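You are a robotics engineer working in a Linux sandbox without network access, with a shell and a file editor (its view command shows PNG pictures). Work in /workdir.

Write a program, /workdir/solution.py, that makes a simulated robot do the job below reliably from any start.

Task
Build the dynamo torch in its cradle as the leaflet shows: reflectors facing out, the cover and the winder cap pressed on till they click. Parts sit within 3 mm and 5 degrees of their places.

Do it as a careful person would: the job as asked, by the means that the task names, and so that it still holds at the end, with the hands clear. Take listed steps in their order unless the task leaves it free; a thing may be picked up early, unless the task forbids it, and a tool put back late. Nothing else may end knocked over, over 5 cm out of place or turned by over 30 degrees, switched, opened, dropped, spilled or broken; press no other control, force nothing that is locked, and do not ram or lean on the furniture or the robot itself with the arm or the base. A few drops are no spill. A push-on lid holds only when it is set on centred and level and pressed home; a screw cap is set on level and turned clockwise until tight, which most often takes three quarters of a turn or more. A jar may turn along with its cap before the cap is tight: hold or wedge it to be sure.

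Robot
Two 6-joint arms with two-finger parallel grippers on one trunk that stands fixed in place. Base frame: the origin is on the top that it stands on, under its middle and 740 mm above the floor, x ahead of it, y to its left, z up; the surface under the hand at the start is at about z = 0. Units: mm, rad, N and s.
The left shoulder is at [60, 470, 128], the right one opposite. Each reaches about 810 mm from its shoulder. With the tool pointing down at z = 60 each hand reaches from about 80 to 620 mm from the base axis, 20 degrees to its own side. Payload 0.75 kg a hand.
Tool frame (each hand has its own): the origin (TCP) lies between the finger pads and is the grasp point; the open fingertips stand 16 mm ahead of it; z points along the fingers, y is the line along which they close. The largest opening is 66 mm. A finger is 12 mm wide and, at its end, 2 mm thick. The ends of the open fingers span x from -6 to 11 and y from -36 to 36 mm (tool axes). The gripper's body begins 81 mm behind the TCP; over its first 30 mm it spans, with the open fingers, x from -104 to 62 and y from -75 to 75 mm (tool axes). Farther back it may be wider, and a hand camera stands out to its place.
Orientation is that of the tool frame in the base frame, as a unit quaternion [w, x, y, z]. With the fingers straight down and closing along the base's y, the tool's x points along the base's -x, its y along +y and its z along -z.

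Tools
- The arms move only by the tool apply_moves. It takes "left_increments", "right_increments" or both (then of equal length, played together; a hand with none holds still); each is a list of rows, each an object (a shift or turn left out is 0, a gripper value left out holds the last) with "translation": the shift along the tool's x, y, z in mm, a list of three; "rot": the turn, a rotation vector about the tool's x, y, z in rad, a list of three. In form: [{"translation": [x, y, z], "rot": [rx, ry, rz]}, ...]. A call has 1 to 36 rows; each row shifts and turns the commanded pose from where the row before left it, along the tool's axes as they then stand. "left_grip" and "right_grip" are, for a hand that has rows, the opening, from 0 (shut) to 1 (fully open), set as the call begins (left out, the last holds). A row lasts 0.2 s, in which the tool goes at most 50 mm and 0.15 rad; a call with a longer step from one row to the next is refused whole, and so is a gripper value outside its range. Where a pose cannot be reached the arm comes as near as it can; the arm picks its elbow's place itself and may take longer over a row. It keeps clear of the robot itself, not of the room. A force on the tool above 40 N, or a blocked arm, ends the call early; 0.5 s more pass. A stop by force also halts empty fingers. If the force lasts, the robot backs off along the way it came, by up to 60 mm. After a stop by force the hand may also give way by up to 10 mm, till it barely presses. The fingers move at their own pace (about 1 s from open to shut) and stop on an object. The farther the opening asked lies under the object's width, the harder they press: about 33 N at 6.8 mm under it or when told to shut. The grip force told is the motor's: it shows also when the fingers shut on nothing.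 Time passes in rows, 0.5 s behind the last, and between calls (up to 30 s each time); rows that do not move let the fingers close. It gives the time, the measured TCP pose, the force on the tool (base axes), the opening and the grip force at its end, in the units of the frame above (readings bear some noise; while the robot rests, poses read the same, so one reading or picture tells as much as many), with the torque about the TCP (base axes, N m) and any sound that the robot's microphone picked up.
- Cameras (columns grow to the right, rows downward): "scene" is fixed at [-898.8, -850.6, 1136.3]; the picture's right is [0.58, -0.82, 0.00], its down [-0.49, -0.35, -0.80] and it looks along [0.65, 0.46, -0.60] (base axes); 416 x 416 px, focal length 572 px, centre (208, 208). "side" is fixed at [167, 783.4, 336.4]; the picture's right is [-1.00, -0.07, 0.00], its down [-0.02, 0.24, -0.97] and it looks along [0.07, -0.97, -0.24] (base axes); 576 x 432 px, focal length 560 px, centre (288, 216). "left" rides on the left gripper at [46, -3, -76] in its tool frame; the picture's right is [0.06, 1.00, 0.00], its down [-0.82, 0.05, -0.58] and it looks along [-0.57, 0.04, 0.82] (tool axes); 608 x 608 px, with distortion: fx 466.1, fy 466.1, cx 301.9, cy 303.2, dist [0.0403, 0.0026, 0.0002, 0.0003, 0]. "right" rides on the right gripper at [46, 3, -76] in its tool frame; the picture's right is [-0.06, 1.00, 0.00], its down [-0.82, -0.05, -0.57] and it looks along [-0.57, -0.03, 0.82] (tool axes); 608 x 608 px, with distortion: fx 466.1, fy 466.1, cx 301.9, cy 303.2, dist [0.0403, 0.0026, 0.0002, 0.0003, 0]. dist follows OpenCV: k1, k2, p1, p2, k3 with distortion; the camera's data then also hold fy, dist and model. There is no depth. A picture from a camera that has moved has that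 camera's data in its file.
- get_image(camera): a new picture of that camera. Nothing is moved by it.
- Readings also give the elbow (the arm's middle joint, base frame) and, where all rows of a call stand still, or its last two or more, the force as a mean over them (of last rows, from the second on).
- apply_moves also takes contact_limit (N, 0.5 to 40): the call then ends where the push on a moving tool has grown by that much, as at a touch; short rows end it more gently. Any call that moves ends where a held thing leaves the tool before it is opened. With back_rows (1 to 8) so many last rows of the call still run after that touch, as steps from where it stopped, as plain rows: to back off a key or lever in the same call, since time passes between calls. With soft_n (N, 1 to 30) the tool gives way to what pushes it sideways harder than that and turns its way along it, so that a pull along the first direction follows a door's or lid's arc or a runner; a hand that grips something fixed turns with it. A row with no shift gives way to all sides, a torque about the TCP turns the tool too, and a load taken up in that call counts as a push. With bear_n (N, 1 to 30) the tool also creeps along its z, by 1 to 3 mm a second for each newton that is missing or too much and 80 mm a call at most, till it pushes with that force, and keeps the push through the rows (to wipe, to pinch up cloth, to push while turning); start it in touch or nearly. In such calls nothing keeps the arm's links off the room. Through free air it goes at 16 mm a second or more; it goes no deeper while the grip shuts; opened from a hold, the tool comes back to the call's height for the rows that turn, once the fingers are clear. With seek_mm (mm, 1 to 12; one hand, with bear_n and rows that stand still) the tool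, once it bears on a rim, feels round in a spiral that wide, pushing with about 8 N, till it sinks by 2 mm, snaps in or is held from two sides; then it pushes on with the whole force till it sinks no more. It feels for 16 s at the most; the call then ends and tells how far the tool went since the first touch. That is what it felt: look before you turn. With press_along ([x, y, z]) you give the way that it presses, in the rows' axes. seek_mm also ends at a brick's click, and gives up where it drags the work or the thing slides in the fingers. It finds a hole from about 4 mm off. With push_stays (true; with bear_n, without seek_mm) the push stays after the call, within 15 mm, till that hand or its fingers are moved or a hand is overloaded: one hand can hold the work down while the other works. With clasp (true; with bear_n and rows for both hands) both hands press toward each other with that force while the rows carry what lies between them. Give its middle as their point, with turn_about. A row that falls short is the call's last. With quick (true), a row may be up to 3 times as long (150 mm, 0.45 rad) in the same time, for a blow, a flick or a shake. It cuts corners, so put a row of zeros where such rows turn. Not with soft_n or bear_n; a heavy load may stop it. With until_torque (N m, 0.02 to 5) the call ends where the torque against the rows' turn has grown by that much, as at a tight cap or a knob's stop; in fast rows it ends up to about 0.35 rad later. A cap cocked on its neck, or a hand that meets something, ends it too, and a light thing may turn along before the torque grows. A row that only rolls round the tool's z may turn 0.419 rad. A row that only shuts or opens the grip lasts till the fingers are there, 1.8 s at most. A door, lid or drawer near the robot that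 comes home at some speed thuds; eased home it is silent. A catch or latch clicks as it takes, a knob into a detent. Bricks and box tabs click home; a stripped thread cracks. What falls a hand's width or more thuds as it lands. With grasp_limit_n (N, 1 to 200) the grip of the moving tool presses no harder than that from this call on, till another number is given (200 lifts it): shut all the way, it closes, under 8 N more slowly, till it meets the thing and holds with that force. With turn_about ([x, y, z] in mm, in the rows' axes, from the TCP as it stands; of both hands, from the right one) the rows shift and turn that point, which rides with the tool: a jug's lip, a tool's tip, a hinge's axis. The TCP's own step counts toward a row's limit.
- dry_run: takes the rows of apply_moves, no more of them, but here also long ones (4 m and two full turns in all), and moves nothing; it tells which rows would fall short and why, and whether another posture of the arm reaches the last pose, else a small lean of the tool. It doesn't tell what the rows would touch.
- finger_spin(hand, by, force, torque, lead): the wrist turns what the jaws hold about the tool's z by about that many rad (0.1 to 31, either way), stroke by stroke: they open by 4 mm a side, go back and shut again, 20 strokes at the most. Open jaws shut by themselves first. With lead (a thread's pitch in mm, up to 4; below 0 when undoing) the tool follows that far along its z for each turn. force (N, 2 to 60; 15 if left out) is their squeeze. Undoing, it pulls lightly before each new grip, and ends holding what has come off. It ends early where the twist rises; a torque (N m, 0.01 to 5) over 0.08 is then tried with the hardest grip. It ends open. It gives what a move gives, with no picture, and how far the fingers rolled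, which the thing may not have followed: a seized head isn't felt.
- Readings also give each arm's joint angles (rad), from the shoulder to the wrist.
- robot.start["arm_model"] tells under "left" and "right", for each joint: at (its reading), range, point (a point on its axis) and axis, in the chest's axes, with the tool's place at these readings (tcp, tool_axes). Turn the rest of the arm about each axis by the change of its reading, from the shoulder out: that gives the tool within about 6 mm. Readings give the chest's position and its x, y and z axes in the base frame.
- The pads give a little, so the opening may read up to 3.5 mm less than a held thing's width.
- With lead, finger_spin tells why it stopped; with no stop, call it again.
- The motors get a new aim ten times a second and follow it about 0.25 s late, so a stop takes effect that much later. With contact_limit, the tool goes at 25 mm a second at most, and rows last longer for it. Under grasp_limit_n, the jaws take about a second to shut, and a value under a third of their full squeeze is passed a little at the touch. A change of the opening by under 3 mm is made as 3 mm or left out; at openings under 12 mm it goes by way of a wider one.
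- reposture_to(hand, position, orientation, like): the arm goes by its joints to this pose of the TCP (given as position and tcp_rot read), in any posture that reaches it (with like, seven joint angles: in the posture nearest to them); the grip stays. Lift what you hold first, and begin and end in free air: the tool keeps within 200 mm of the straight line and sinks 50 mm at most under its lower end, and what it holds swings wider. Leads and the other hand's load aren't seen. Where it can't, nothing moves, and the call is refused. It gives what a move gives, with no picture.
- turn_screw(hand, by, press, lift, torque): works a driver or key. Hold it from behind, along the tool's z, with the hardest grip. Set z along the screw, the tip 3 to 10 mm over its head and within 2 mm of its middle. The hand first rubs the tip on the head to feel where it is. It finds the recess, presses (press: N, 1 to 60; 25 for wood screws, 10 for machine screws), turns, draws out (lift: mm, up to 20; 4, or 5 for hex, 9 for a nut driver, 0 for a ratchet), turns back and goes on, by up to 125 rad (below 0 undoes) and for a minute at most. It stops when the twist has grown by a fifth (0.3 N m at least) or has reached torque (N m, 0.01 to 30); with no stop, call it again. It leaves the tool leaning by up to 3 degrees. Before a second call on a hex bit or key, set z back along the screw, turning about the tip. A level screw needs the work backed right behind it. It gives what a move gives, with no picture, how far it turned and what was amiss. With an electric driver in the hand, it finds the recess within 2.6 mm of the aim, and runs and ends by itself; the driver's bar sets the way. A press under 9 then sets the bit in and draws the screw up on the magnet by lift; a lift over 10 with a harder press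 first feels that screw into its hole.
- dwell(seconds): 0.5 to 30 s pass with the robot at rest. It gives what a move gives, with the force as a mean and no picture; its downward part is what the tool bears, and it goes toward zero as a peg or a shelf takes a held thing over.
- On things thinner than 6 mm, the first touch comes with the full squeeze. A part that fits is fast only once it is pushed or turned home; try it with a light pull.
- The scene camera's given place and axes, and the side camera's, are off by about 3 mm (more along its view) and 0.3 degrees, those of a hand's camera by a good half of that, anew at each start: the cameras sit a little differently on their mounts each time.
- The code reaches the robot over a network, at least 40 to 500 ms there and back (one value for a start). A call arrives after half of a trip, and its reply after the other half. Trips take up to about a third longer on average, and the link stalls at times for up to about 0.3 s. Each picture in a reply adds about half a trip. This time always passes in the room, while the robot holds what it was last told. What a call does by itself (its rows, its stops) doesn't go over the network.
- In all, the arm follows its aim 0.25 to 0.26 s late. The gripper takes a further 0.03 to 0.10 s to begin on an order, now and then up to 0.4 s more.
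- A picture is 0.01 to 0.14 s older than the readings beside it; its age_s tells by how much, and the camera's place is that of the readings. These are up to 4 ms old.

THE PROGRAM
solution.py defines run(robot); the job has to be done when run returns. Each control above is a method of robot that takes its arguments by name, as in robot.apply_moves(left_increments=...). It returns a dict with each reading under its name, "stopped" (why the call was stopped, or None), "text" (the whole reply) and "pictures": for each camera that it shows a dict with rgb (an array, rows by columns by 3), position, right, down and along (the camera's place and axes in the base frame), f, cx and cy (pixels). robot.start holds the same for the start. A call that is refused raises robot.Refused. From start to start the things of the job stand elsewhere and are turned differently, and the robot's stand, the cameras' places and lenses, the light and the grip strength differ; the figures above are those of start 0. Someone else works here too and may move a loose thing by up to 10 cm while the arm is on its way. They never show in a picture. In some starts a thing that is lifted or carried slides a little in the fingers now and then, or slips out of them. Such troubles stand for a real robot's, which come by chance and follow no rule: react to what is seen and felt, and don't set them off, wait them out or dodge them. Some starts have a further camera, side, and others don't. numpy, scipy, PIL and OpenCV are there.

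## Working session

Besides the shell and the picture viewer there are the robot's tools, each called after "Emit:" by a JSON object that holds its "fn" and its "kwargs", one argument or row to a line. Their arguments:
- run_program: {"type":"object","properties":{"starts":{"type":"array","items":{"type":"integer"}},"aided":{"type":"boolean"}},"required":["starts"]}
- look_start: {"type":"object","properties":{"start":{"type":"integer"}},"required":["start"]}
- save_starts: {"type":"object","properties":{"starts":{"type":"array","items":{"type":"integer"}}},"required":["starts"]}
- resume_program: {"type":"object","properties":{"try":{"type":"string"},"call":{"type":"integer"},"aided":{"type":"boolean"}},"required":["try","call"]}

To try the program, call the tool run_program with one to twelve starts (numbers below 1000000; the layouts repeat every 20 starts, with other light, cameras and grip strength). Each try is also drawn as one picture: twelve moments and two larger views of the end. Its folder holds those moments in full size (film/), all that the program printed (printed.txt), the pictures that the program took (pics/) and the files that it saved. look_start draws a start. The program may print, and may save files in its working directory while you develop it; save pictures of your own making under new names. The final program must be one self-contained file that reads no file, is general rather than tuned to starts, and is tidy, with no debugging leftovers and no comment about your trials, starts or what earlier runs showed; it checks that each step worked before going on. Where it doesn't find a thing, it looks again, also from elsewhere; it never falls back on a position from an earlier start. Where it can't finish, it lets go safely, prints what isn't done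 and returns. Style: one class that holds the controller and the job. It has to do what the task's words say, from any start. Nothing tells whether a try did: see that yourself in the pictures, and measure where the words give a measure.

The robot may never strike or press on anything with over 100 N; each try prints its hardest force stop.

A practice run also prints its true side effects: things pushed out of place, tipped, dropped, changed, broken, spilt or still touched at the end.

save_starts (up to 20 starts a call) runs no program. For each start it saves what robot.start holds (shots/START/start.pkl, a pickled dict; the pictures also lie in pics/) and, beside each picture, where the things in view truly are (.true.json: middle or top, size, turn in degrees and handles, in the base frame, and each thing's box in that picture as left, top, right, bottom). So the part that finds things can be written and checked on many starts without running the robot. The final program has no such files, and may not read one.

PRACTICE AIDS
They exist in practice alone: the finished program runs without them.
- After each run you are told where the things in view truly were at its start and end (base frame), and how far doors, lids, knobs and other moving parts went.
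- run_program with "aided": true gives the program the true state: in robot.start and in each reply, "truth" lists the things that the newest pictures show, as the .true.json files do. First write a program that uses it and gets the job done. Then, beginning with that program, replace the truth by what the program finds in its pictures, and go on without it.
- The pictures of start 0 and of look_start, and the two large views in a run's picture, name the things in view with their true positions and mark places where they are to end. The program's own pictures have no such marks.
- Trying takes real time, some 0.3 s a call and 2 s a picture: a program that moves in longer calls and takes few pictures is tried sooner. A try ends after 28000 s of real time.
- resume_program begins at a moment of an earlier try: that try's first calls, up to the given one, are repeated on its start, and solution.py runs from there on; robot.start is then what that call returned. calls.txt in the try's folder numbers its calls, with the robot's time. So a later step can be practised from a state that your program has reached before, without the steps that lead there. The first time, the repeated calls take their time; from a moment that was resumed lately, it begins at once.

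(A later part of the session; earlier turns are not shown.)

```bash
cd /workdir; ls; ls src dev old; wc -l src/*.py; cat build.py
```

```text
__pycache__
build.py
dev
layouts.py
old
pics
runs
shots
solution.py
src
start0
dev:
D.pkl
T0.pkl
T1.pkl
T2.pkl
Vd.pkl
a1.py
a2.py
a3.py
a4.py
a5.py
a6.py
ba.py
base.py
c1.py
c2.py
dry1.pkl
dry2.pkl
ed.py
f1.py
f2.py
f3.py
f4.py
f5.py
geo.py
k1.py
k2.py
k3.py
k4.py
lf.py
load.py
m1.py
m2.py
m3.py
m4.py
mem.py
models.py
mont.py
p1.py
p2.py
p3.py
p4.py
p5.py
p6.py
q1.py
rs.py
s1.py
s2.py
s3.py
s4.py
s5.py
s6.py
s7.py
shellmodel.py
sol.py
sol006.py
st.py
st2.py
st3.py
st4.py
st5.py
sv.py
t1.py
t10.py
t11.py
t12.py
t13.py
t14.py
t2.py
t3.py
t4.py
t5.py
t6.py
t7.py
t8.py
t9.py
v1.py
v2.py
v3.py
v4.py
v5.py
v6.py

old:
src_a
src_b
src_c
src_d

src:
0_const.py
1_geometry.py
2_solids.py
3_parts.py
4_vision.py
5_motion.py
6_seeing.py
7_handling.py
aid.py
fault.py
rec.py
spy.py
topple.py
x1.py
x2.py
x3.py
x4.py
x5.py
x6.py
x7.py
    43 src/0_const.py
   246 src/1_geometry.py
    93 src/2_solids.py
   103 src/3_parts.py
   374 src/4_vision.py
   221 src/5_motion.py
   220 src/6_seeing.py
   327 src/7_handling.py
    31 src/aid.py
    23 src/fault.py
    24 src/rec.py
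    52 src/spy.py
    34 src/topple.py
    39 src/x1.py
    74 src/x2.py
    24 src/x3.py
    54 src/x4.py
    21 src/x5.py
    32 src/x6.py
    36 src/x7.py
  2071 total
import sys,glob,os
os.chdir('/workdir/src')
g=open('1_geometry.py').read();c=open('0_const.py').read()
g=g.replace("DOWN = np.diag([-1.0, 1.0, -1.0])\n","DOWN = np.diag([-1.0, 1.0, -1.0])\n"+c)
out=g
for f in sorted(glob.glob('[2-9]_*.py')):
    s=open(f).read(); out+=('\n' if s.startswith('    ') else '\n\n')+s
for f in sys.argv[1:]: out+='\n\n'+open(f+'.py').read()
if 'aid' in sys.argv: out=out.replace('count=good.sum(),','count=good.sum(), edges=edges, good=good, normals=normals,')
dest=os.environ.get('OUT','/workdir/solution.py');open(dest+str(os.getpid()),'w').write(out);os.replace(dest+str(os.getpid()),dest)
```

```bash
cd /workdir; cat src/7_handling.py
```

```text
    # ------------------------------------------------------------ planning

    def seat(self, part, turn=0.0):
        return self.places[SHELL] @ upright(part.seat[0], 0, part.seat[1], turn)

    def ease(self, arm, goal, rise, opening, ignore):
        """The arm's least clearance in the tool pose goal and rise mm over it; -inf if it cannot get there."""
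        postures = [posture(arm, raised(goal, height)) for height in (0, rise)]
        if any(q is None for q in postures):
            return -np.inf
        return self.clearance(arm, np.array(postures), opening, ['other arm'] + ignore).min()

    def grips(self, arm, part, place, holds, leans):
        """The ways for the arm to take the part from this place, the best first. What has failed counts for less."""
        reach = np.linalg.norm(place[:3, 3] - arm.points[1])
        grips = []
        for hold in holds:
            for turn, (roll, pitch) in product(hold.turns, leans):
                tool = grip_pose(hold, turn, roll, pitch)
                gap = min(self.ease(arm, place @ tool, part.high[2] - hold.height + 12, hold.gape, [part]), 18)
                gap -= 7 * sum(np.linalg.norm(apart(T, place @ tool, 25, 0.3)) < 1 for T in arm.failures)
                held = inv(grip_pose(hold, wrap(turn + 0.01, part.period) - 0.01 if part.period else 0, 0, pitch))
                merit = gap - reach / 100 - 35 * abs(roll) - 10 * abs(pitch) - 3 * (hold is not part.holds[0])
                grips.append(SimpleNamespace(
                    arm=arm, hold=hold, tool=tool, held=held, gap=gap, merit=merit, onward=None))
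        return sorted((grip for grip in grips if grip.gap > 1), key=lambda grip: -grip.merit)

    def seating(self, arm, part, held):
        """The merit and the turn of the arm's best way to seat the part that it holds in the pose held, or None."""
        ways = []
        for turn in (0, np.pi) if part.period <= 180 * DEG else (0,):
            goal = self.seat(part, turn) @ inv(held)
            gap = self.ease(arm, goal, part.entry + HOVER, part.holds[0].width + 12, [SHELL, part] + self.fitted)
            if gap > 5:
                ways.append((min(gap, 25) - np.linalg.norm(goal[:3, 3] - arm.points[1]) / 60, turn))
        return max(ways, default=None)

    def direct_grip(self, part, place, arms):
        """The best upright grip with which the part can go from this place straight to its seat, or None."""
        best, best_merit = None, -np.inf
        for arm in arms:
            for grip in self.grips(arm, part, place, part.holds[:1], LEANS[:1])[:2]:
                seating = self.seating(arm, part, grip.held)
                if seating and grip.merit + seating[0] > best_merit:
                    best, best_merit = grip, grip.merit + seating[0]
        return best

    def free_places(self, arm, load, near, takers):
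        """Yields places on the table, the nearest first, where the arm can set the load down and a taker reaches it."""
        part = load.part
        xs, ys = np.meshgrid(np.arange(40, 480, 20.0), np.arange(-420, 421, 20.0))
        points = np.c_[xs.ravel(), ys.ravel(), np.zeros(xs.size)]
        room = self.table_room(points + (0, 0, 10), part) - part.high[1]
        reach = [np.linalg.norm((points - one.points[1])[:, :2], axis=1) for one in takers + [arm]]
        usable = (room > 22) & (np.min(reach, axis=0) > 200) & (np.min(reach[:-1], axis=0) < 565) & (reach[-1] < 580)
        for T in arm.failures:
            usable &= np.linalg.norm((points - T[:3, 3])[:, :2], axis=1) > 50
        points, cost = points[usable], (np.linalg.norm(points - near, axis=1) - 6 * np.minimum(room, 60))[usable]
        for point, yaw in product(points[np.argsort(cost)[:150]], np.arange(12) * 30 * DEG):
            place = upright(*point, yaw)
            if (self.table_room(apply(place, part.outline), part).min() > 20
                    and self.ease(arm, place @ inv(load.pose), 25, load.hold.gape, [part]) > 12):
                yield place

    def plan(self, part):
        """The grip to take the part with; its onward place is set if the part must first be moved on the table."""
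        place = self.places[part]
        direct = self.direct_grip(part, place, self.arms)
        if direct is not None and direct.gap > 6:
            return direct
        takers = [arm for arm in self.arms
                  if any(self.seating(arm, part, inv(grip_pose(part.holds[0], turn))) for turn in (0, np.pi))]
        grips = [grip for arm in self.arms for grip in self.grips(arm, part, place, part.holds, LEANS)[:4]]
        for grip in sorted(grips, key=lambda grip: -grip.merit) if takers else []:
            if direct is not None and direct.merit >= grip.merit - 2:
                break
            load = SimpleNamespace(part=part, hold=grip.hold, pose=grip.held)
            for grip.onward in self.free_places(grip.arm, load, place[:3, 3], takers):
                then = self.direct_grip(part, grip.onward, takers)
                if then is not None and then.gap > 12:
                    return grip
        if direct is None:
            raise Trouble('no arm can bring the %s to its place' % part.name)
        return direct

    # ------------------------------------------------------------ handling

    def load_in(self, arm, place):
        """Where the load is, in the axes of this place."""
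        return (inv(place) @ self.tool(arm) @ arm.load.pose)[:3, 3]

    def measure_load(self, arm, view, just_taken=False):
        """Measures how the load sits in the fingers, and tells whether the picture showed it.

        It may shift sideways as they shut and slide down as it is carried, so these are tried first."""
        part, others = arm.load.part, self.bodies(view, arm.load.part)
        sideways, down = (0, -2, 2, -4, 4), (0, 2.5, -2.5, 5)
        far_down = (*down, -5, -7.5, -10, *np.arange(7.5, part.high[2] - arm.load.hold.height, 2.5))
        doubt = (1.2, 0.3, 2, 0.005, 0.03, 0.015) if just_taken else (0.4, 0.3, 1.5, 0.005, 0.03, 0.01)
        likely = product(sideways, down[:3]) if just_taken else product([0], down)
        for shifts in (likely, product(sideways[:3], far_down)):
            fits = {(x, z): refine(view, part, inv(arm.mount) @ pose((x, 0, z)) @ arm.load.pose, doubt, others)
                    for x, z in shifts}
            fit = fits[max(fits, key=lambda shift: fits[shift].fit - 0.1 * any(shift) - 0.008 * np.hypot(*shift))]
            if fit.fit > 0.42:
                arm.load.pose = arm.mount @ fit.pose
                return True
        return False

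    def take_hold(self, part, grip, goal):
        """Lowers the open fingers round the part till the tool is at goal, shuts them on it and lifts it."""
        arm, hold, opening = grip.arm, grip.hold, grip.arm.opening
        self.slide(arm, raised(goal, 1), 8)
        self.settle(arm, goal, 1.2, 4)
        self.settle(arm, goal, 2, 4)
        if not self.is_at(arm, goal, 2.5):
            arm.failures.append(goal)
            raise Trouble('the fingers do not get down beside the %s' % part.name)
        x, _, z = apply(inv(self.tool(arm)) @ self.places[part], (hold.x, 0, 0))
        self.grip(arm, 0)
        if not -3.6 < arm.opening - hold.width < (-0.5 if part is DRIVE_GEAR else 1.5):
            self.grip(arm, opening)
            arm.failures.append(goal)
            raise Trouble('the fingers have no good hold of the %s' % part.name)
        held = pose((x, 0, z), grip.held[:3, :3]) @ pose((-hold.x, 0, 0))
        arm.load = SimpleNamespace(part=part, hold=hold, pose=held)
        del self.places[part]
        self.measure_load(arm, self.look(arm), just_taken=True)
        self.slide(arm, lifted(arm, self.tool(arm), 20), 8)

    def pick(self, part, grip):
        """Takes the part off the table, measuring it again on the way down."""
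        arm, hold, goal = grip.arm, grip.hold, self.places[part] @ grip.tool
        top = part.high[2] - hold.height
        roomy = self.ease(arm, raised(goal, top + 6), 0, FULL_OPENING, [part]) > 2
        self.travel(arm, lifted(arm, goal, top + 30), FULL_OPENING if roomy else hold.gape)
        for height in (top + 12, top + 6):
            fit = self.locate(self.look(arm), part, self.places[part], 10, 0.1)
            if fit is None:
                raise Trouble('the %s is not where it was' % part.name)
            shift = np.linalg.norm((fit.place @ grip.tool - goal)[:3, 3])
            self.places[part], goal = fit.place, fit.place @ grip.tool
            if shift > 4 and self.ease(arm, goal, 0, hold.gape, [part]) < min(grip.gap, 3):
                raise Trouble('the %s has moved' % part.name)
            self.settle(arm, raised(goal, height), 1.5, 3)
        self.grip(arm, hold.gape)
        self.take_hold(part, grip, goal)

    def lower(self, arm, place, offset):
        """Lowers the load step by step, offset from this place, till it rests on something."""
        for _ in range(20):
            height = self.load_in(arm, place)[2]
            goal = place @ pose((*offset, height - 2.5)) @ inv(arm.load.pose)
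            for push in (1, 6):
                self.slide(arm, goal, 3, push)
                if self.load_in(arm, place)[2] < height - 1:
                    break
            else:
                return

    def let_go(self, arm):
        """Puts the load back on the map."""
        T = self.tool(arm) @ arm.load.pose
        self.places[arm.load.part], arm.load = upright(*T[:2, 3], 0, yaw_of(T)), None

    def release(self, arm):
        """Opens the fingers round the resting load and draws them up off it."""
        self.bear(arm, 0)
        part, hold = arm.load.part, arm.load.hold
        self.let_go(arm)
        self.grip(arm, hold.width + 12)
        self.slide(arm, lifted(arm, self.tool(arm), part.high[2] - hold.height + 15), 10)

    def put_down(self, arm, place):
        """Sets the load down on this place of the table."""
        self.travel(arm, raised(place, 25) @ inv(arm.load.pose))
        self.measure_load(arm, self.look(arm))
        self.settle(arm, raised(place, 4) @ inv(arm.load.pose), 2, 3)
        self.lower(arm, place, (0, 0))
        if self.measure_load(arm, self.look(arm)) and self.load_in(arm, place)[2] > 8:
            arm.failures.append(self.tool(arm))
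            raise Trouble('the %s does not get down to the table' % arm.load.part.name)
        self.release(arm)

    def press_home(self, arm):
        """Presses the load down ever harder till it clicks, and a little more."""
        for push in range(10, 35, 3):
            self.bear(arm, push)
            if self.clicked:
                self.bear(arm, push + 3)
                return True
        return False

    def sight_seat(self, arm, turn):
        """Measures the load and what it goes onto in one picture, and returns its seat as that picture has it."""
        part, view = arm.load.part, self.look(arm)
        self.measure_load(arm, view)
        camera, seat = camera_of(view), self.seat(part, turn)
        host, doubt, least = (DRIVE_GEAR, (1.5, 1.5, 0.4, 0.004, 0.004, 0.05), 25) if part is CAP else (
            SHELL, (1, 1, 0.5, 0.004, 0.004, 0.01), 60)
        fit = refine(view, host, inv(camera) @ self.places[host], doubt, self.bodies(view, host), (9, 6, 4, 2.5))
        if fit.fit > 0.5 and fit.count > least:
            seat = camera @ fit.pose @ inv(self.places[host]) @ seat
        return upright(*seat[:2, 3], part.seat[1], yaw_of(seat))

    def insert(self, arm):
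        """Sets the load in its place in the shell, trying the likeliest spots in turn till it sinks in."""
        part = arm.load.part
        seating = self.seating(arm, part, arm.load.pose)
        if seating is None:
            raise Trouble('the %s arm cannot seat the %s as it holds it' % (arm.hand, part.name))
        turn, misses, self.clicked = seating[1], [], False
        self.travel(arm, raised(self.seat(part, turn), part.entry + HOVER) @ inv(arm.load.pose))
        seat, height = self.sight_seat(arm, turn), part.entry
        for _ in range(20):
            offset = next_offset(misses)
            self.settle(arm, seat @ pose((*offset, height + 3)) @ inv(arm.load.pose), 0.8, 4)
            self.lower(arm, seat, offset)
            self.measure_load(arm, self.look(arm))
            *landed, height = self.load_in(arm, seat)
            if part in CLICKING:
                if self.clicked or height < part.rim / 2 + 1 and self.press_home(arm):
                    return
            elif height < part.rim / 2:
                self.bear(arm, 8)
                return
            misses.append((offset, np.array(landed)))
            self.slide(arm, raised(self.tool(arm), 3.5), 3, 0)
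        raise Trouble('the %s does not go into its place' % part.name)

    # ------------------------------------------------------------ the job

    def is_seated(self, arm, part):
        """Whether a picture from over the part shows it in its seat, and not on the seat's rim or elsewhere."""
        self.slide(arm, lifted(arm, self.tool(arm), 20))
        self.grip(arm, FULL_OPENING)
        view = self.look(arm)
        seat, others = inv(camera_of(view)) @ self.places[part], self.bodies(view, part)
        fits = [refine(view, part, seat @ pose(shift), (2, 2, 2, 0.03, 0.03, 0.05), others, (12, 7, 4, 2.5))
                for shift in ((0, 0, 0), (1.5, 0, 0), (-1.5, 0, 0), (0, 0, part.rim))]
        least = max(0.47, max(fit.fit for fit in fits) - 0.06)
        return any(fit.fit > least and apart(seat, fit.pose, 3.3, 5 * DEG).max() < 1 for fit in fits)

    def install(self, part, grip):
        """Inserts the held part, and takes it up anew if it slips out over its seat or does not sit right."""
        arm = grip.arm
        for _ in range(3):
            inserted = self.attempt(lambda: self.insert(arm), lambda: self.release(arm))
            if arm.load is not None or np.linalg.norm((self.places[part] - self.seat(part))[:2, 3]) > 10:
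                return
            self.places[part] = self.seat(part, np.pi * round(yaw_of(inv(self.seat(part)) @ self.places[part]) / np.pi))
            if inserted and (part in CLICKING or self.is_seated(arm, part)):
                self.fitted.append(part)
                return
            goal = self.places[part] @ inv(grip.held)
            self.travel(arm, lifted(arm, goal, part.high[2] + part.rim), grip.hold.width + 12)
            self.take_hold(part, grip, goal)

    def stand_up(self, part, fallen):
        """Takes the fallen part with the hand leaning one way, and sets it down with the hand leaning the other."""
        place = self.places[part]
        for lean in TIPPING_LEANS:
            righted = tipped(part, np.sign(fallen.angle) * (abs(fallen.angle) - lean - RIGHTING_LEAN))
            change = fallen.frame @ inv(righted.frame)
            grips = [grip for arm in self.arms for grip in self.grips(arm, fallen, place, fallen.holds, [(0, lean)])]
            for grip in sorted(grips, key=lambda grip: -grip.merit):
                arm, load = grip.arm, SimpleNamespace(part=righted, hold=righted.holds[0], pose=grip.held @ change)
                onward = next(self.free_places(arm, load, place[:3, 3], [arm]), None)
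                if onward is not None:
                    self.pick(fallen, grip)
                    load.pose, arm.load = arm.load.pose @ change, load
                    return self.put_down(arm, onward)
        raise Trouble('no arm can stand the %s up' % part.name)

    def fit(self, part):
        """One go at a part: it goes into its seat, or is set on the table so that it can be taken there."""
        model = self.inspect(part)
        if model is not part:
            return self.stand_up(part, model)
        grip = self.plan(part)
        self.pick(part, grip)
        if grip.onward is None:
            self.install(part, grip)
        else:
            self.put_down(grip.arm, grip.onward)

    def empty_hands(self):
        """Sets down on the table what a hand still holds."""
        for arm in self.arms:
            if arm.load is not None:
                self.grip(arm, 0)
                place = next(self.free_places(arm, arm.load, self.tool(arm)[:3, 3], [arm]), None)
                if place is None:
                    raise Trouble('there is no room to set the %s down' % arm.load.part.name)
                self.put_down(arm, place)

    def clear_away(self):
        self.empty_hands()
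        for arm in self.arms:
            self.park(arm)

    def attempt(self, *steps):
        """Takes these steps in turn, and tells whether all of them worked."""
        try:
            for step in steps:
                step()
        except (Trouble, self.robot.Refused) as trouble:
            print('Setback: %s.' % trouble)
            return False
        return True

    def build(self):
        """Does the job as far as it can be done, leaves the hands empty and clear, and tells how it went."""
        if any(self.attempt(self.survey) for _ in range(2)):
            for part in PARTS:
                for _ in range(10):
                    if part not in self.fitted:
                        self.attempt(self.empty_hands, lambda: self.fit(part))
                if part not in self.fitted:
                    break
        any(self.attempt(self.clear_away) for _ in range(3))
        missing = [part.name for part in PARTS if part not in self.fitted]
        print('Not fitted: %s.' % ', '.join(missing) if missing else 'The torch is built.')


def run(robot):
    TorchBuilder(robot).build()
```

```bash
cd /workdir; cat src/0_const.py src/3_parts.py src/6_seeing.py
```

```text
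# The robot.
WRIST_REACH = 596.0                                        # shoulder to wrist, with the elbow still bent
JOINT_STIFFNESS = np.array([43.0, 265, 227, 10, 37, 10])   # N m / rad
JOINT_LOAD = np.array([0, 10.0, 8.3, 0, 0, 0])             # N at the tool that bend each joint as the arm's weight does
JOINT_PLAY = np.array([5, 4, 7.5, 2, 2, 4.5]) * 1e-3       # how far friction makes a joint trail its aim, in rad
JOINT_PLAY_RISE = np.array([0, 14, 0, 0, 0, 0]) * 1e-3     # and how much more for each metre of lever
FULL_OPENING = 66.0
TIPS = np.array([[1, 0, 0, 2.0], [0, 1, 0, 0], [0, 0, 1, 16.0], [0, 0, 0, 1]])   # the point between the fingertips
FINGER = ((-10.4, 0.1, -40), (-1.2, 0.1, 16), (7.2, 0.1, 16), (8.7, 2.2, 16), (15.5, 19.2, -20))  # x, thickness, z

# The table and the way of working on it.
WORK_AREA = np.array([(-110.0, -560.0), (640.0, 560.0)])
LEAFLET_HALF, LEAFLET_TOP, LEAFLET_SLOPE = 210.0, 265.0, 63 * DEG
CLUTTER_TOP = 135.0                                         # how high the things may be that are not of the job
LOOKOUTS = ((250, 220), (200, 60), (330, 380), (130, 250))  # x and |y| of the places to look around from
HOVER = 22.0                                                # how far over its entry a load waits for a picture
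LEANS = [(roll * DEG, pitch * DEG) for roll in (0, -6, 6, -12, 12) for pitch in (0, -12, 12, -25, 25, -35, 35)]
TIPPING_LEANS = np.array([35, 25, 12, 0]) * DEG             # the hand's leans to take a fallen part with
RIGHTING_LEAN = 45 * DEG                                    # and its lean the other way to set it down with

# Colours against the table's, as logarithms: the ranges of red/green, blue/green and brightness, and their slack.
COLOURS = dict(
    table=((-0.02, 0.02), (-0.025, 0.025), (-0.5, 0.3), (0.015, 0.02, 0.25)),
    wood=((0.17, 0.38), (-0.45, -0.15), (-0.6, 0.5), (0.04, 0.05, 0.25)),
    red=((0.55, 1.25), (-0.3, 0.05), (-1.6, 0.0), (0.1, 0.08, 0.25)),
    groove=((0.55, 1.25), (-0.3, 0.05), (-1.9, -0.3), (0.1, 0.08, 0.25)),
    steel=((0.06, 0.2), (-0.08, 0.1), (-0.6, 0.7), (0.02, 0.04, 0.25)),
    black=((0.02, 0.14), (0.0, 0.14), (-1.7, -0.55), (0.04, 0.04, 0.12)),
    white=((0.04, 0.1), (0.0, 0.09), (0.15, 0.6), (0.02, 0.03, 0.15)),
    green=((-1.0, -0.35), (-0.5, -0.1), (-0.9, 0.5), (0.1, 0.06, 0.25)),
    yellow=((0.15, 0.35), (-1.2, -0.55), (-0.4, 0.5), (0.04, 0.1, 0.25)),
    copper=((0.35, 0.8), (-0.6, -0.2), (-1.1, -0.1), (0.08, 0.08, 0.25)),
    brass=((0.22, 0.55), (-1.2, -0.45), (-0.9, 0.5), (0.05, 0.12, 0.25)),
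    glass=((-0.085, -0.03), (0.055, 0.13), (-0.35, 0.35), (0.015, 0.015, 0.25)),
    hole=((0.03, 0.2), (-0.1, 0.08), (-1.5, -0.2), (0.04, 0.04, 0.25)))
GREY = 120.0
NO_FIT = SimpleNamespace(fit=0.0, count=0, surplus=-np.inf)
MATERIAL = {name: i for i, name in enumerate(COLOURS)}
COLOUR_RANGE = np.array([np.transpose(colour[:3]) for colour in COLOURS.values()])
COLOUR_SLACK = np.array([colour[3] for colour in COLOURS.values()])
RGB = GREY * np.exp(COLOUR_RANGE.mean(1) @ np.array([[1, 0, 0], [0, 0, 1], [1, 1, 1]]))
SHINY = np.isin(list(COLOURS), ('steel', 'brass', 'copper'))
# ---------------------------------------------------------------- the torch

def shell_solids():
    """The torch's shell in its cradle: x runs from the reflector's end to the winder's, z up from the table."""
    solids = [block(-90.1, 90.1, -48.1, 48.1, 0, 10.65, 'wood', 0.65), block(-69, 69, -27, 27, 12, 16, 'red'),
              block(-42.45, -40.15, -23, 23, 16, 21, 'red', 0.3), block(-21.45, -19.1, -23, 23, 16, 21, 'red', 0.3),
              drum(-6, 13.25, 16, 20.1, 'red'), drum(-6, 11.4, 20.1, 20.12, 'groove'),
              drum(15, 3.9, 16, 28.2, 'red'), drum(15, 1.9, 36.9, 37.2, 'steel'),
              drum(43, 5, 16, 35.9, 'red'), drum(43, 2.5, 44, 44.3, 'steel')]
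    for s in (-1, 1):
        solids += [block(s * 71.05, s * 78.65, -36.65, 36.65, 10.65, 19.6, 'wood', 0.6),
                   block(-71.05, 71.05, s * 28.95, s * 36.65, 10.65, 19.6, 'wood', 0.6),
                   block(s * 65, s * 71.05, -28.95, 28.95, 16, 20.2, 'red', 0.6),
                   block(-65, 65, s * 23, s * 28.95, 16, 20.2, 'red', 0.6),
                   block(s * 65, s * 67.1, -17.7, 17.7, 20.2, 25, 'red', 0.3),
                   block(-40, 60, s * 23, s * 24.9, 20.2, 25, 'red', 0.3),
                   block(-40.15, -21.45, s * 17.7, s * 23, 16, 21, 'red', 0.3)]
    return solids


def make_hold(width, height, step=180 * DEG, turn=0.0, x=0.0):
    """A way to hold a part: the fingers' gap, their tips' height, the turns that serve and the spot along it."""
    return SimpleNamespace(width=width, height=height, turns=turn + step * np.arange(round(360 * DEG / step)), x=x,
                           gape=min(FULL_OPENING, width + 18))


def make_parts():
    """The parts in the leaflet's order.

    seat: x and z of its place in the shell; entry and rim: the most and the least that it stands over its place when it
    has missed it; period: the least turn that leaves it alike (0: round); holds: the one to seat it with, and spare
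    ones to move it out of a tight spot; falls: the angles in degrees at which it can lie when it has fallen over;
    waist: where it is held to stand it up again."""
    sides, full = (-1, 1), 360 * DEG
    reflector = [block(-9.5, 9.5, -22.05, 22.05, 0, 26.1, 'black', 1.0),
                 prism([(-6.45, 0), (5.2, -8.4), (5.2, 8.4)], 26.1, 26.2, 'white')]
    reflector += [moved(drum(0, 9.37, 0, 1.3, 'steel'), pose((-9.5, s * 10.4, 15.9), rot((0, -90 * DEG, 0))))
                  for s in sides]
    cells = [block(-8.4, 8.4, -16.85, 16.85, 0, 22, 'green', 2.2)]
    cells += [block(-3.1, 3.1, s * 7.9, s * 13.05, 22, 22.1, 'steel') for s in sides]
    dynamo = [drum(0, 11, 0, 12, 'steel'), drum(0, 11.1, 3.5, 8.6, 'copper'), drum(0, 4, 12, 18, 'brass', toothed=True)]
    small_gear = [drum(0, 16.55, 0, 3.05, 'white', toothed=True), drum(0, 5.95, 3.05, 14, 'white', toothed=True),
                  drum(0, 2.23, 14, 14.05, 'hole')]
    drive_gear = [drum(0, 21.55, 0, 3, 'yellow', toothed=True), drum(0, 7.05, 3, 12, 'yellow', 0.4),
                  block(-4, 4, -4, 4, 12, 23.6, 'yellow', 0.5), drum(0, 2.55, 23.6, 29.05, 'yellow', 0.4)]
    cover = [block(-70, 70, -27.9, 27.9, 0, 26.3, 'glass'), drum(43, 8.05, 26.3, 26.35, 'table')]
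    winder = [block(s * 4.55, s * 9.5, -9.5, 9.5, 0, 10.05, 'black', 0.6) for s in sides]
    winder += [block(-4.55, 4.55, s * 4.55, s * 9.5, 0, 10.05, 'black', 0.6) for s in sides]
    winder += [block(-56, -9.5, -5.75, 5.75, 0, 5, 'black', 0.6), drum(-49.3, 7.4, 5, 26, 'red', 2.4)]
    cap = [drum(0, 7.85, 0, 11, 'red', 0.9), moved(drum(0, 3, 0, 0.02, 'groove'), pose(R=DOWN))]
    return [
        Part('reflector block', reflector, 'black', 'white', seat=(-53.1, 16), entry=10, rim=6, period=full,
             holds=[make_hold(44, 10), make_hold(20, 10, turn=90 * DEG)],
             falls=(90, -90, 180), waist=make_hold(44, 13)),
        Part('cell pack', cells, 'green', seat=(-30.8, 16), entry=6, rim=6, period=180 * DEG,
             holds=[make_hold(34, 11.5), make_hold(17, 11.5, turn=90 * DEG)],
             falls=(90, 180), waist=make_hold(34, 11)),
        Part('dynamo', dynamo, 'brass', 'copper', seat=(-6, 16), entry=6, rim=6, period=0,
             holds=[make_hold(22, 5, 30 * DEG)], falls=(90, 139, 180), waist=make_hold(22, 6)),
        Part('small gear', small_gear, 'white', seat=(15, 29), entry=10, rim=10, period=0,
             holds=[make_hold(11, 5, 30 * DEG)], falls=(134, 180), waist=make_hold(33, 1.5)),
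        Part('drive gear', drive_gear, 'yellow', seat=(43, 37), entry=9, rim=9, period=90 * DEG,
             holds=[make_hold(8, 14, 90 * DEG)], falls=(126,), waist=make_hold(43, 1.5)),
        Part('cover', cover, 'glass', seat=(0, 21.5), entry=22, rim=4.5, period=full,
             holds=[make_hold(56, 5)], falls=()),
        Part('winder', winder, 'red', seat=(43, 49), entry=12, rim=10, period=full,
             holds=[make_hold(19, 2.5), make_hold(15, 12, 30 * DEG, x=-49.3)],
             falls=(90, -90), waist=make_hold(15, 17, turn=90 * DEG, x=-49.3)),
        Part('winder cap', cap, 'red', seat=(43, 61), entry=6.4, rim=6.4, period=0,
             holds=[make_hold(16, 2.5, 30 * DEG)], falls=(90, 180), waist=make_hold(16, 5.5))]


SHELL = Part('shell', shell_solids(), 'wood', period=360 * DEG)
PARTS = make_parts()
REFLECTOR, CELLS, DYNAMO, SMALL_GEAR, DRIVE_GEAR, COVER, WINDER, CAP = PARTS
CLICKING = (COVER, CAP)


def tipped(part, angle):
    """The model of the part when it is tipped over by this angle: its waist over the origin, its top towards x."""
    waist = upright(part.waist.x, 0, part.waist.height, part.waist.turns[int(angle < 0)])
    frame = pose(R=rot((0, abs(angle), 0))) @ inv(waist)
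    height = -min(apply(frame, solid.corners)[:, 2].min() for solid in part.solids)
    frame, hold = raised(frame, height), make_hold(part.waist.width, max(height - 8, 2.5), 360 * DEG, x=-3)
    return Part(part.name, [moved(solid, frame) for solid in part.solids], *part.keys,
                period=360 * DEG, holds=[hold], angle=angle, frame=frame)


def grip_pose(hold, turn, roll=0.0, pitch=0.0):
    """The tool's pose on the part, turned about it, and leaning along (roll) and across (pitch) the fingers' gap."""
    height = hold.height + 4 * abs(np.sin(pitch)) + hold.gape / 2 * abs(np.sin(roll))
    return upright(hold.x, 0, height, turn) @ pose(R=DOWN @ rot((roll, 0, 0)) @ rot((0, pitch, 0))) @ inv(TIPS)


def next_offset(misses):
    """The offset from a seat's estimated place to aim at next, given where each miss was aimed and landed."""
    grid = np.stack(np.meshgrid(*[np.arange(-4, 4.1, 0.25)] * 2), -1)
    far = ((grid / (1.1, 0.7)) ** 2).sum(-1)
    belief = np.exp(-far / 2) + 0.05 * np.exp(-far / 8)
    drift = sum(landed - aimed for aimed, landed in misses) / (len(misses) + 1)
    for _, landed in misses:
        belief *= 1 - 0.85 * np.exp(-(((grid + drift - landed) ** 2).sum(-1) / 0.9 ** 2) ** 2)
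    return grid.reshape(-1, 2)[cv2.GaussianBlur(belief, (0, 0), 2.5).argmax()]
    # ------------------------------------------------------------ looking

    def picture(self, arm):
        return make_view(self.robot.get_image(camera=arm.hand)['pictures'][arm.hand], arm)

    def look(self, arm):
        return develop(self.picture(arm))

    def pan(self, arm, x, y):
        """Pictures all round, taken by rolling the wrist high over this point on the arm's own side."""
        q = posture(arm, pose((x, y * np.sign(arm.points[1][1]), 240), DOWN))
        rolls = np.arange(-3, 4) * 2 * np.pi / 7
        postures = np.array([np.r_[q[:5], roll] for roll in (rolls if arm.read[5] < 0 else -rolls)])
        pictures = []
        for q in postures[self.clearance(arm, postures, FULL_OPENING, ['other arm']) > 20]:
            self.travel(arm, forward(arm, q)[0], FULL_OPENING)
            pictures.append(self.picture(arm))
        return pictures

    def look_around(self, views, lookouts):
        """Yields these views, and then ever more of them from one lookout after the other."""
        yield views
        for lookout in lookouts:
            views = views + [develop(picture) for arm in self.arms for picture in self.pan(arm, *lookout)]
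            yield views

    def views_of(self, arm, point, distances, leans, margin):
        """The postures, with their tool poses, from which the arm's camera sees point well above the fingers."""
        ray = arm.mount[:3, :3] @ unit(np.array([0, -0.22, 1.0]))
        turns = [rot((0, 0, yaw)) @ rot((0, lean, 0)) @ DOWN for lean in leans for yaw in np.arange(12) * 30 * DEG]
        poses = [pose(point - R @ (arm.mount[:3, 3] + distance * ray), R) for distance in distances for R in turns]
        options = [(q, T) for q, T in ((posture(arm, T), T) for T in poses) if q is not None]
        if not options:
            return []
        gaps = self.clearance(arm, np.array([q for q, _ in options]), FULL_OPENING, ['other arm'])
        return [option for option, gap in zip(options, gaps) if gap > margin]

    def look_at(self, point, distance, roll):
        """A picture of point from about this far, by the nearer arm if it can, with its wrist rolled about so far."""
        for arm in sorted(self.arms, key=lambda arm: np.linalg.norm(arm.points[1] - point)):
            options = self.views_of(arm, point, (distance, distance + 40), (-0.25, 0, 0.25), 20)
            if options:
                _, T = options[np.argmin([abs(q[5] - roll) + 3 * tilt_of(T) + T[2, 3] / 80 for q, T in options])]
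                self.travel(arm, T, FULL_OPENING)
                return self.look(arm)
        raise Trouble('no camera gets a view of [%d, %d]' % tuple(point[:2]))

    def bodies(self, view, but):
        """The other known things in the camera's axes, which may hide the one looked for or lie behind it."""
        to_camera = inv(camera_of(view))
        bodies = [(part, to_camera @ T) for part, T in self.places.items()]
        if view.arm.load is not None:
            bodies.append((view.arm.load.part, inv(view.arm.mount) @ view.arm.load.pose))
        return [(part, T) for part, T in bodies if part != but]

    # ------------------------------------------------------------ calibrating

    def calibrate(self):
        """Fits the joints' offsets, the cameras' lean and the shell's place to all sightings of the shell."""
        def unpack(x):
            for arm, own in zip(self.arms, x[3:].reshape(2, 9)):
                arm.offset = own[:6] * 0.04
                arm.mount = TIPS @ pose(R=rot(own[6:] * 0.003)) @ inv(TIPS) @ arm.finger_mount
            self.places[SHELL] = upright(x[0], x[1], 0, x[2] / 100)

        def errors(x):
            unpack(x)
            out = [x[3:]]
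            for arm in self.arms:
                if arm.sightings:
                    reads, poses, weights = (np.array(column) for column in zip(*arm.sightings))
                    cameras = forward(arm, reads + arm.offset)[0] @ arm.mount
                    gaps = np.linalg.inv(cameras @ poses) @ self.places[SHELL]
                    out.append(np.einsum('nij,nj->ni', weights, np.c_[gaps[:, :3, 3], rotvec(gaps[:, :3, :3])]).ravel())
            return np.concatenate(out)

        shell, arms = self.places[SHELL], [np.r_[arm.offset / 0.04, 0, 0, 0] for arm in self.arms]
        start = np.r_[shell[:2, 3], yaw_of(shell) * 100, np.ravel(arms)]
        unpack(least_squares(errors, start, loss='soft_l1', f_scale=2.0).x)

    def sight_shell(self, view, place):
        """Measures the shell, which is near this place, without trusting the camera's own."""
        expected = inv(camera_of(view)) @ place
        reach, scales = (45, (0.9, 0.95, 1, 1.05, 1.1)) if len(view.arm.sightings) < 3 else (15, (0.97, 1, 1.03))
        yaws = np.arange(-2, 3) * min(0.06, reach / 400)
        guesses = [pose(expected[:3, 3] * (k - 1)) @ spun(SHELL, expected, yaw) for k, yaw in product(scales, yaws)]
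        rough = match(view, SHELL, guesses, reach)
        if rough is None:
            return NO_FIT
        fits = [refine(view, SHELL, rough.pose, (10, 10, 10, 0.08, 0.08, 0.08), (), reaches)
                for reaches in ((14, 9, 6, 4, 2.5), (7, 5, 4, 2.5))]
        return max(fits, key=lambda fit: fit.fit)

    def note_shell(self, view, fit):
        if fit.fit > 0.6 and fit.count > 500:
            spread = 4 * np.linalg.inv(fit.information + 1e-6 * np.eye(6)) + np.diag(np.repeat((0.25, 0.002), 3) ** 2)
            view.arm.sightings.append((view.read, fit.pose, np.linalg.cholesky(np.linalg.inv(spread)).T))
            self.calibrate()

    def learn_arm(self, arm):
        """Looks at the shell from postures that differ as much as they can, to calibrate the arm."""
        views, wanted = [], len(arm.sightings) + 5
        while len(arm.sightings) < wanted and len(views) < 8:
            distances = (170, 210, 260) if views else (230, 270)
            options = self.views_of(arm, self.places[SHELL][:3, 3] + (0, 0, 15), distances, (-0.3, 0, 0.25), 35)
            if not options:
                break
            novelty = [min((np.abs(q - view.read) @ (2, 2, 2, 1, 1, 0.6) for view in views),
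                           default=-np.abs(q - arm.read).sum()) for q, _ in options]
            _, T = options[np.argmax(novelty)]
            self.travel(arm, T, FULL_OPENING)
            views.append(self.look(arm))
            self.note_shell(views[-1], self.sight_shell(views[-1], self.places[SHELL]))
        if len(arm.sightings) < 3:
            raise Trouble('the %s arm could not be calibrated on the shell' % arm.hand)
        return views

    # ------------------------------------------------------------ finding things

    def is_vacant(self, points, part):
        """For each point, whether nothing else is known to stand on the table there."""
        return self.table_room(points * (1, 1, 0) + (0, 0, 3), part) > 5

    def search(self, views, part):
        """Where the part most likely stands, going by these pictures; None if nothing looks like it."""
        area = np.prod((part.high - part.low)[:2])
        least = 1500 if part is SHELL else min(area / 40, 400)
        seeds = np.reshape([seed for view, key in product(views, part.keys)
                            for seed in patches(view, MATERIAL[key], least, 3 * area, part.middle[2])], (-1, 3))
        seeds = seeds[self.is_vacant(seeds, part)]
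        yaws = np.arange(0, part.period or 0.1, 15 * DEG)
        best, best_merit = None, 0.25
        for _ in range(15):
            if not len(seeds):
                break
            close = np.linalg.norm(seeds[:, None] - seeds, axis=2) < 12 + part.radius / 2
            group = close[close.sum(1).argmax()]
            place, seeds = pose(seeds[group].mean(0) - part.middle), seeds[~group]
            sharp = np.array([sharpness(view, part, place) for view in views])
            for index in np.argsort(-sharp)[:3]:
                found = match_standing(views[index], part, place, 15 + part.radius / 2, yaws)
                if found is not None and found.seen > 0.5 and sharp[index] > 0.4 * sharp.max():
                    merit = found.score * (0.2 + 0.8 * found.on_table)
                    if merit > best_merit and self.is_vacant(apply(found.place, [part.middle]), part)[0]:
                        best, best_merit = found.place, merit
        return best

    def find(self, part, views, lookouts):
        """Puts the part on the map, looking from further places if these views do not show it. Returns all views."""
        for views in self.look_around(views, lookouts):
            place = self.search(views, part)
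            if place is not None:
                self.places[part] = place
                return views
        raise Trouble('the %s is nowhere to be seen' % part.name)

    def survey(self):
        """Calibrates cameras and arms, and maps all that stands on the table."""
        views = []
        for arm in self.arms:
            pictures = self.pan(arm, *LOOKOUTS[0])
            arm.tint, arm.sightings = table_tint(pictures), []
            arm.mount = arm.finger_mount = measure_mount([develop(picture) for picture in pictures[::2]])
            views += [develop(picture) for picture in pictures]
        self.places, self.leaflet, self.clutter = {}, None, None
        views = self.find(SHELL, views, LOOKOUTS[1:])
        place = self.places[SHELL]
        clearest = sorted(views, key=lambda view: -sharpness(view, SHELL, place))[:4]
        either_way = [(T, [self.sight_shell(view, T) for view in clearest]) for T in (place, spun(SHELL, place, np.pi))]
        self.places[SHELL], fits = max(either_way, key=lambda way: sum(fit.count for fit in way[1]))
        for view, fit in zip(clearest, fits):
            self.note_shell(view, fit)
        self.leaflet = find_leaflet(views)
        for arm in self.arms[::-1]:
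            views += self.learn_arm(arm)
        self.leaflet = find_leaflet(views)
        clutter = find_clutter(views)
        self.clutter = cKDTree(clutter[self.room(clutter) > 40, :2])
        for part in sorted(PARTS, key=lambda part: -part.radius):
            views = self.find(part, views, LOOKOUTS[1:])

    def locate(self, view, part, expected, reach, spread):
        """Measures the part, which stands within reach of the place expected and is turned by spread at most.

        Returns the fit with the part's place, or None."""
        spread = min(spread, part.period / 2) * (part is not DRIVE_GEAR)
        yaws = np.linspace(-spread, spread, 2 * int(spread / 0.15) + 1)
        rough = match_standing(view, part, raised(expected, -expected[2, 3]), reach, yaws)
        if rough is not None:
            rough = match_standing(view, part, rough.place, 4, (0, -0.1, -0.05, 0.05, 0.1) if spread else (0,))
        if rough is None or rough.suits < 0.35:
            return None
        camera, others = camera_of(view), self.bodies(view, part)
        doubt = (4, 4, 1.2, 0.012, 0.012, 0.1 if spread else 0.001)
        fit = max((refine(view, part, inv(camera) @ spun(part, rough.place, yaw), doubt, others, (9, 6, 4, 2.5))
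                   for yaw in (0, -0.035, 0.035, np.pi) if abs(yaw) <= spread), key=lambda fit: fit.surplus)
        if fit.fit < 0.45 or fit.weakest < 0.35:
            return None
        place, turn = camera @ fit.pose, square_turn(view, fit.pose) if part is DRIVE_GEAR else 0
        return SimpleNamespace(**vars(fit), part=part, place=upright(*place[:3, 3], yaw_of(place) + turn))

    def inspect(self, part):
        """Makes sure from close by where the part is and which way round, and searches for it if it has gone.

        Returns the model that suits it: its own, or a tipped one if it has fallen over."""
        models = [part] + [tipped(part, fall * DEG) for fall in part.falls if part in self.dropped]
        middle = apply(self.places[part], part.middle)
        for attempt, roll in enumerate((0, 1, -1, 2)):
            view = self.look_at(middle, 170 + part.radius / 2, roll)
            fits = [self.locate(view, model, pose(middle - model.middle), 25, np.pi) for model in models]
            fit = max(filter(None, fits), key=lambda fit: fit.surplus, default=None)
            if fit is None:
                views = [view] + [self.look_at(middle, 330, wide) for wide in (-1.5, 1.5)] if attempt < 2 else []
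                self.find(part, views, LOOKOUTS[attempt // 2:])
                middle = apply(self.places[part], part.middle)
            else:
                self.places[part], aim, middle = fit.place, middle, apply(fit.place, fit.part.middle)
                if np.linalg.norm(middle - aim) < 15:
                    return fit.part
        raise Trouble('the %s cannot be made out' % part.name)
```

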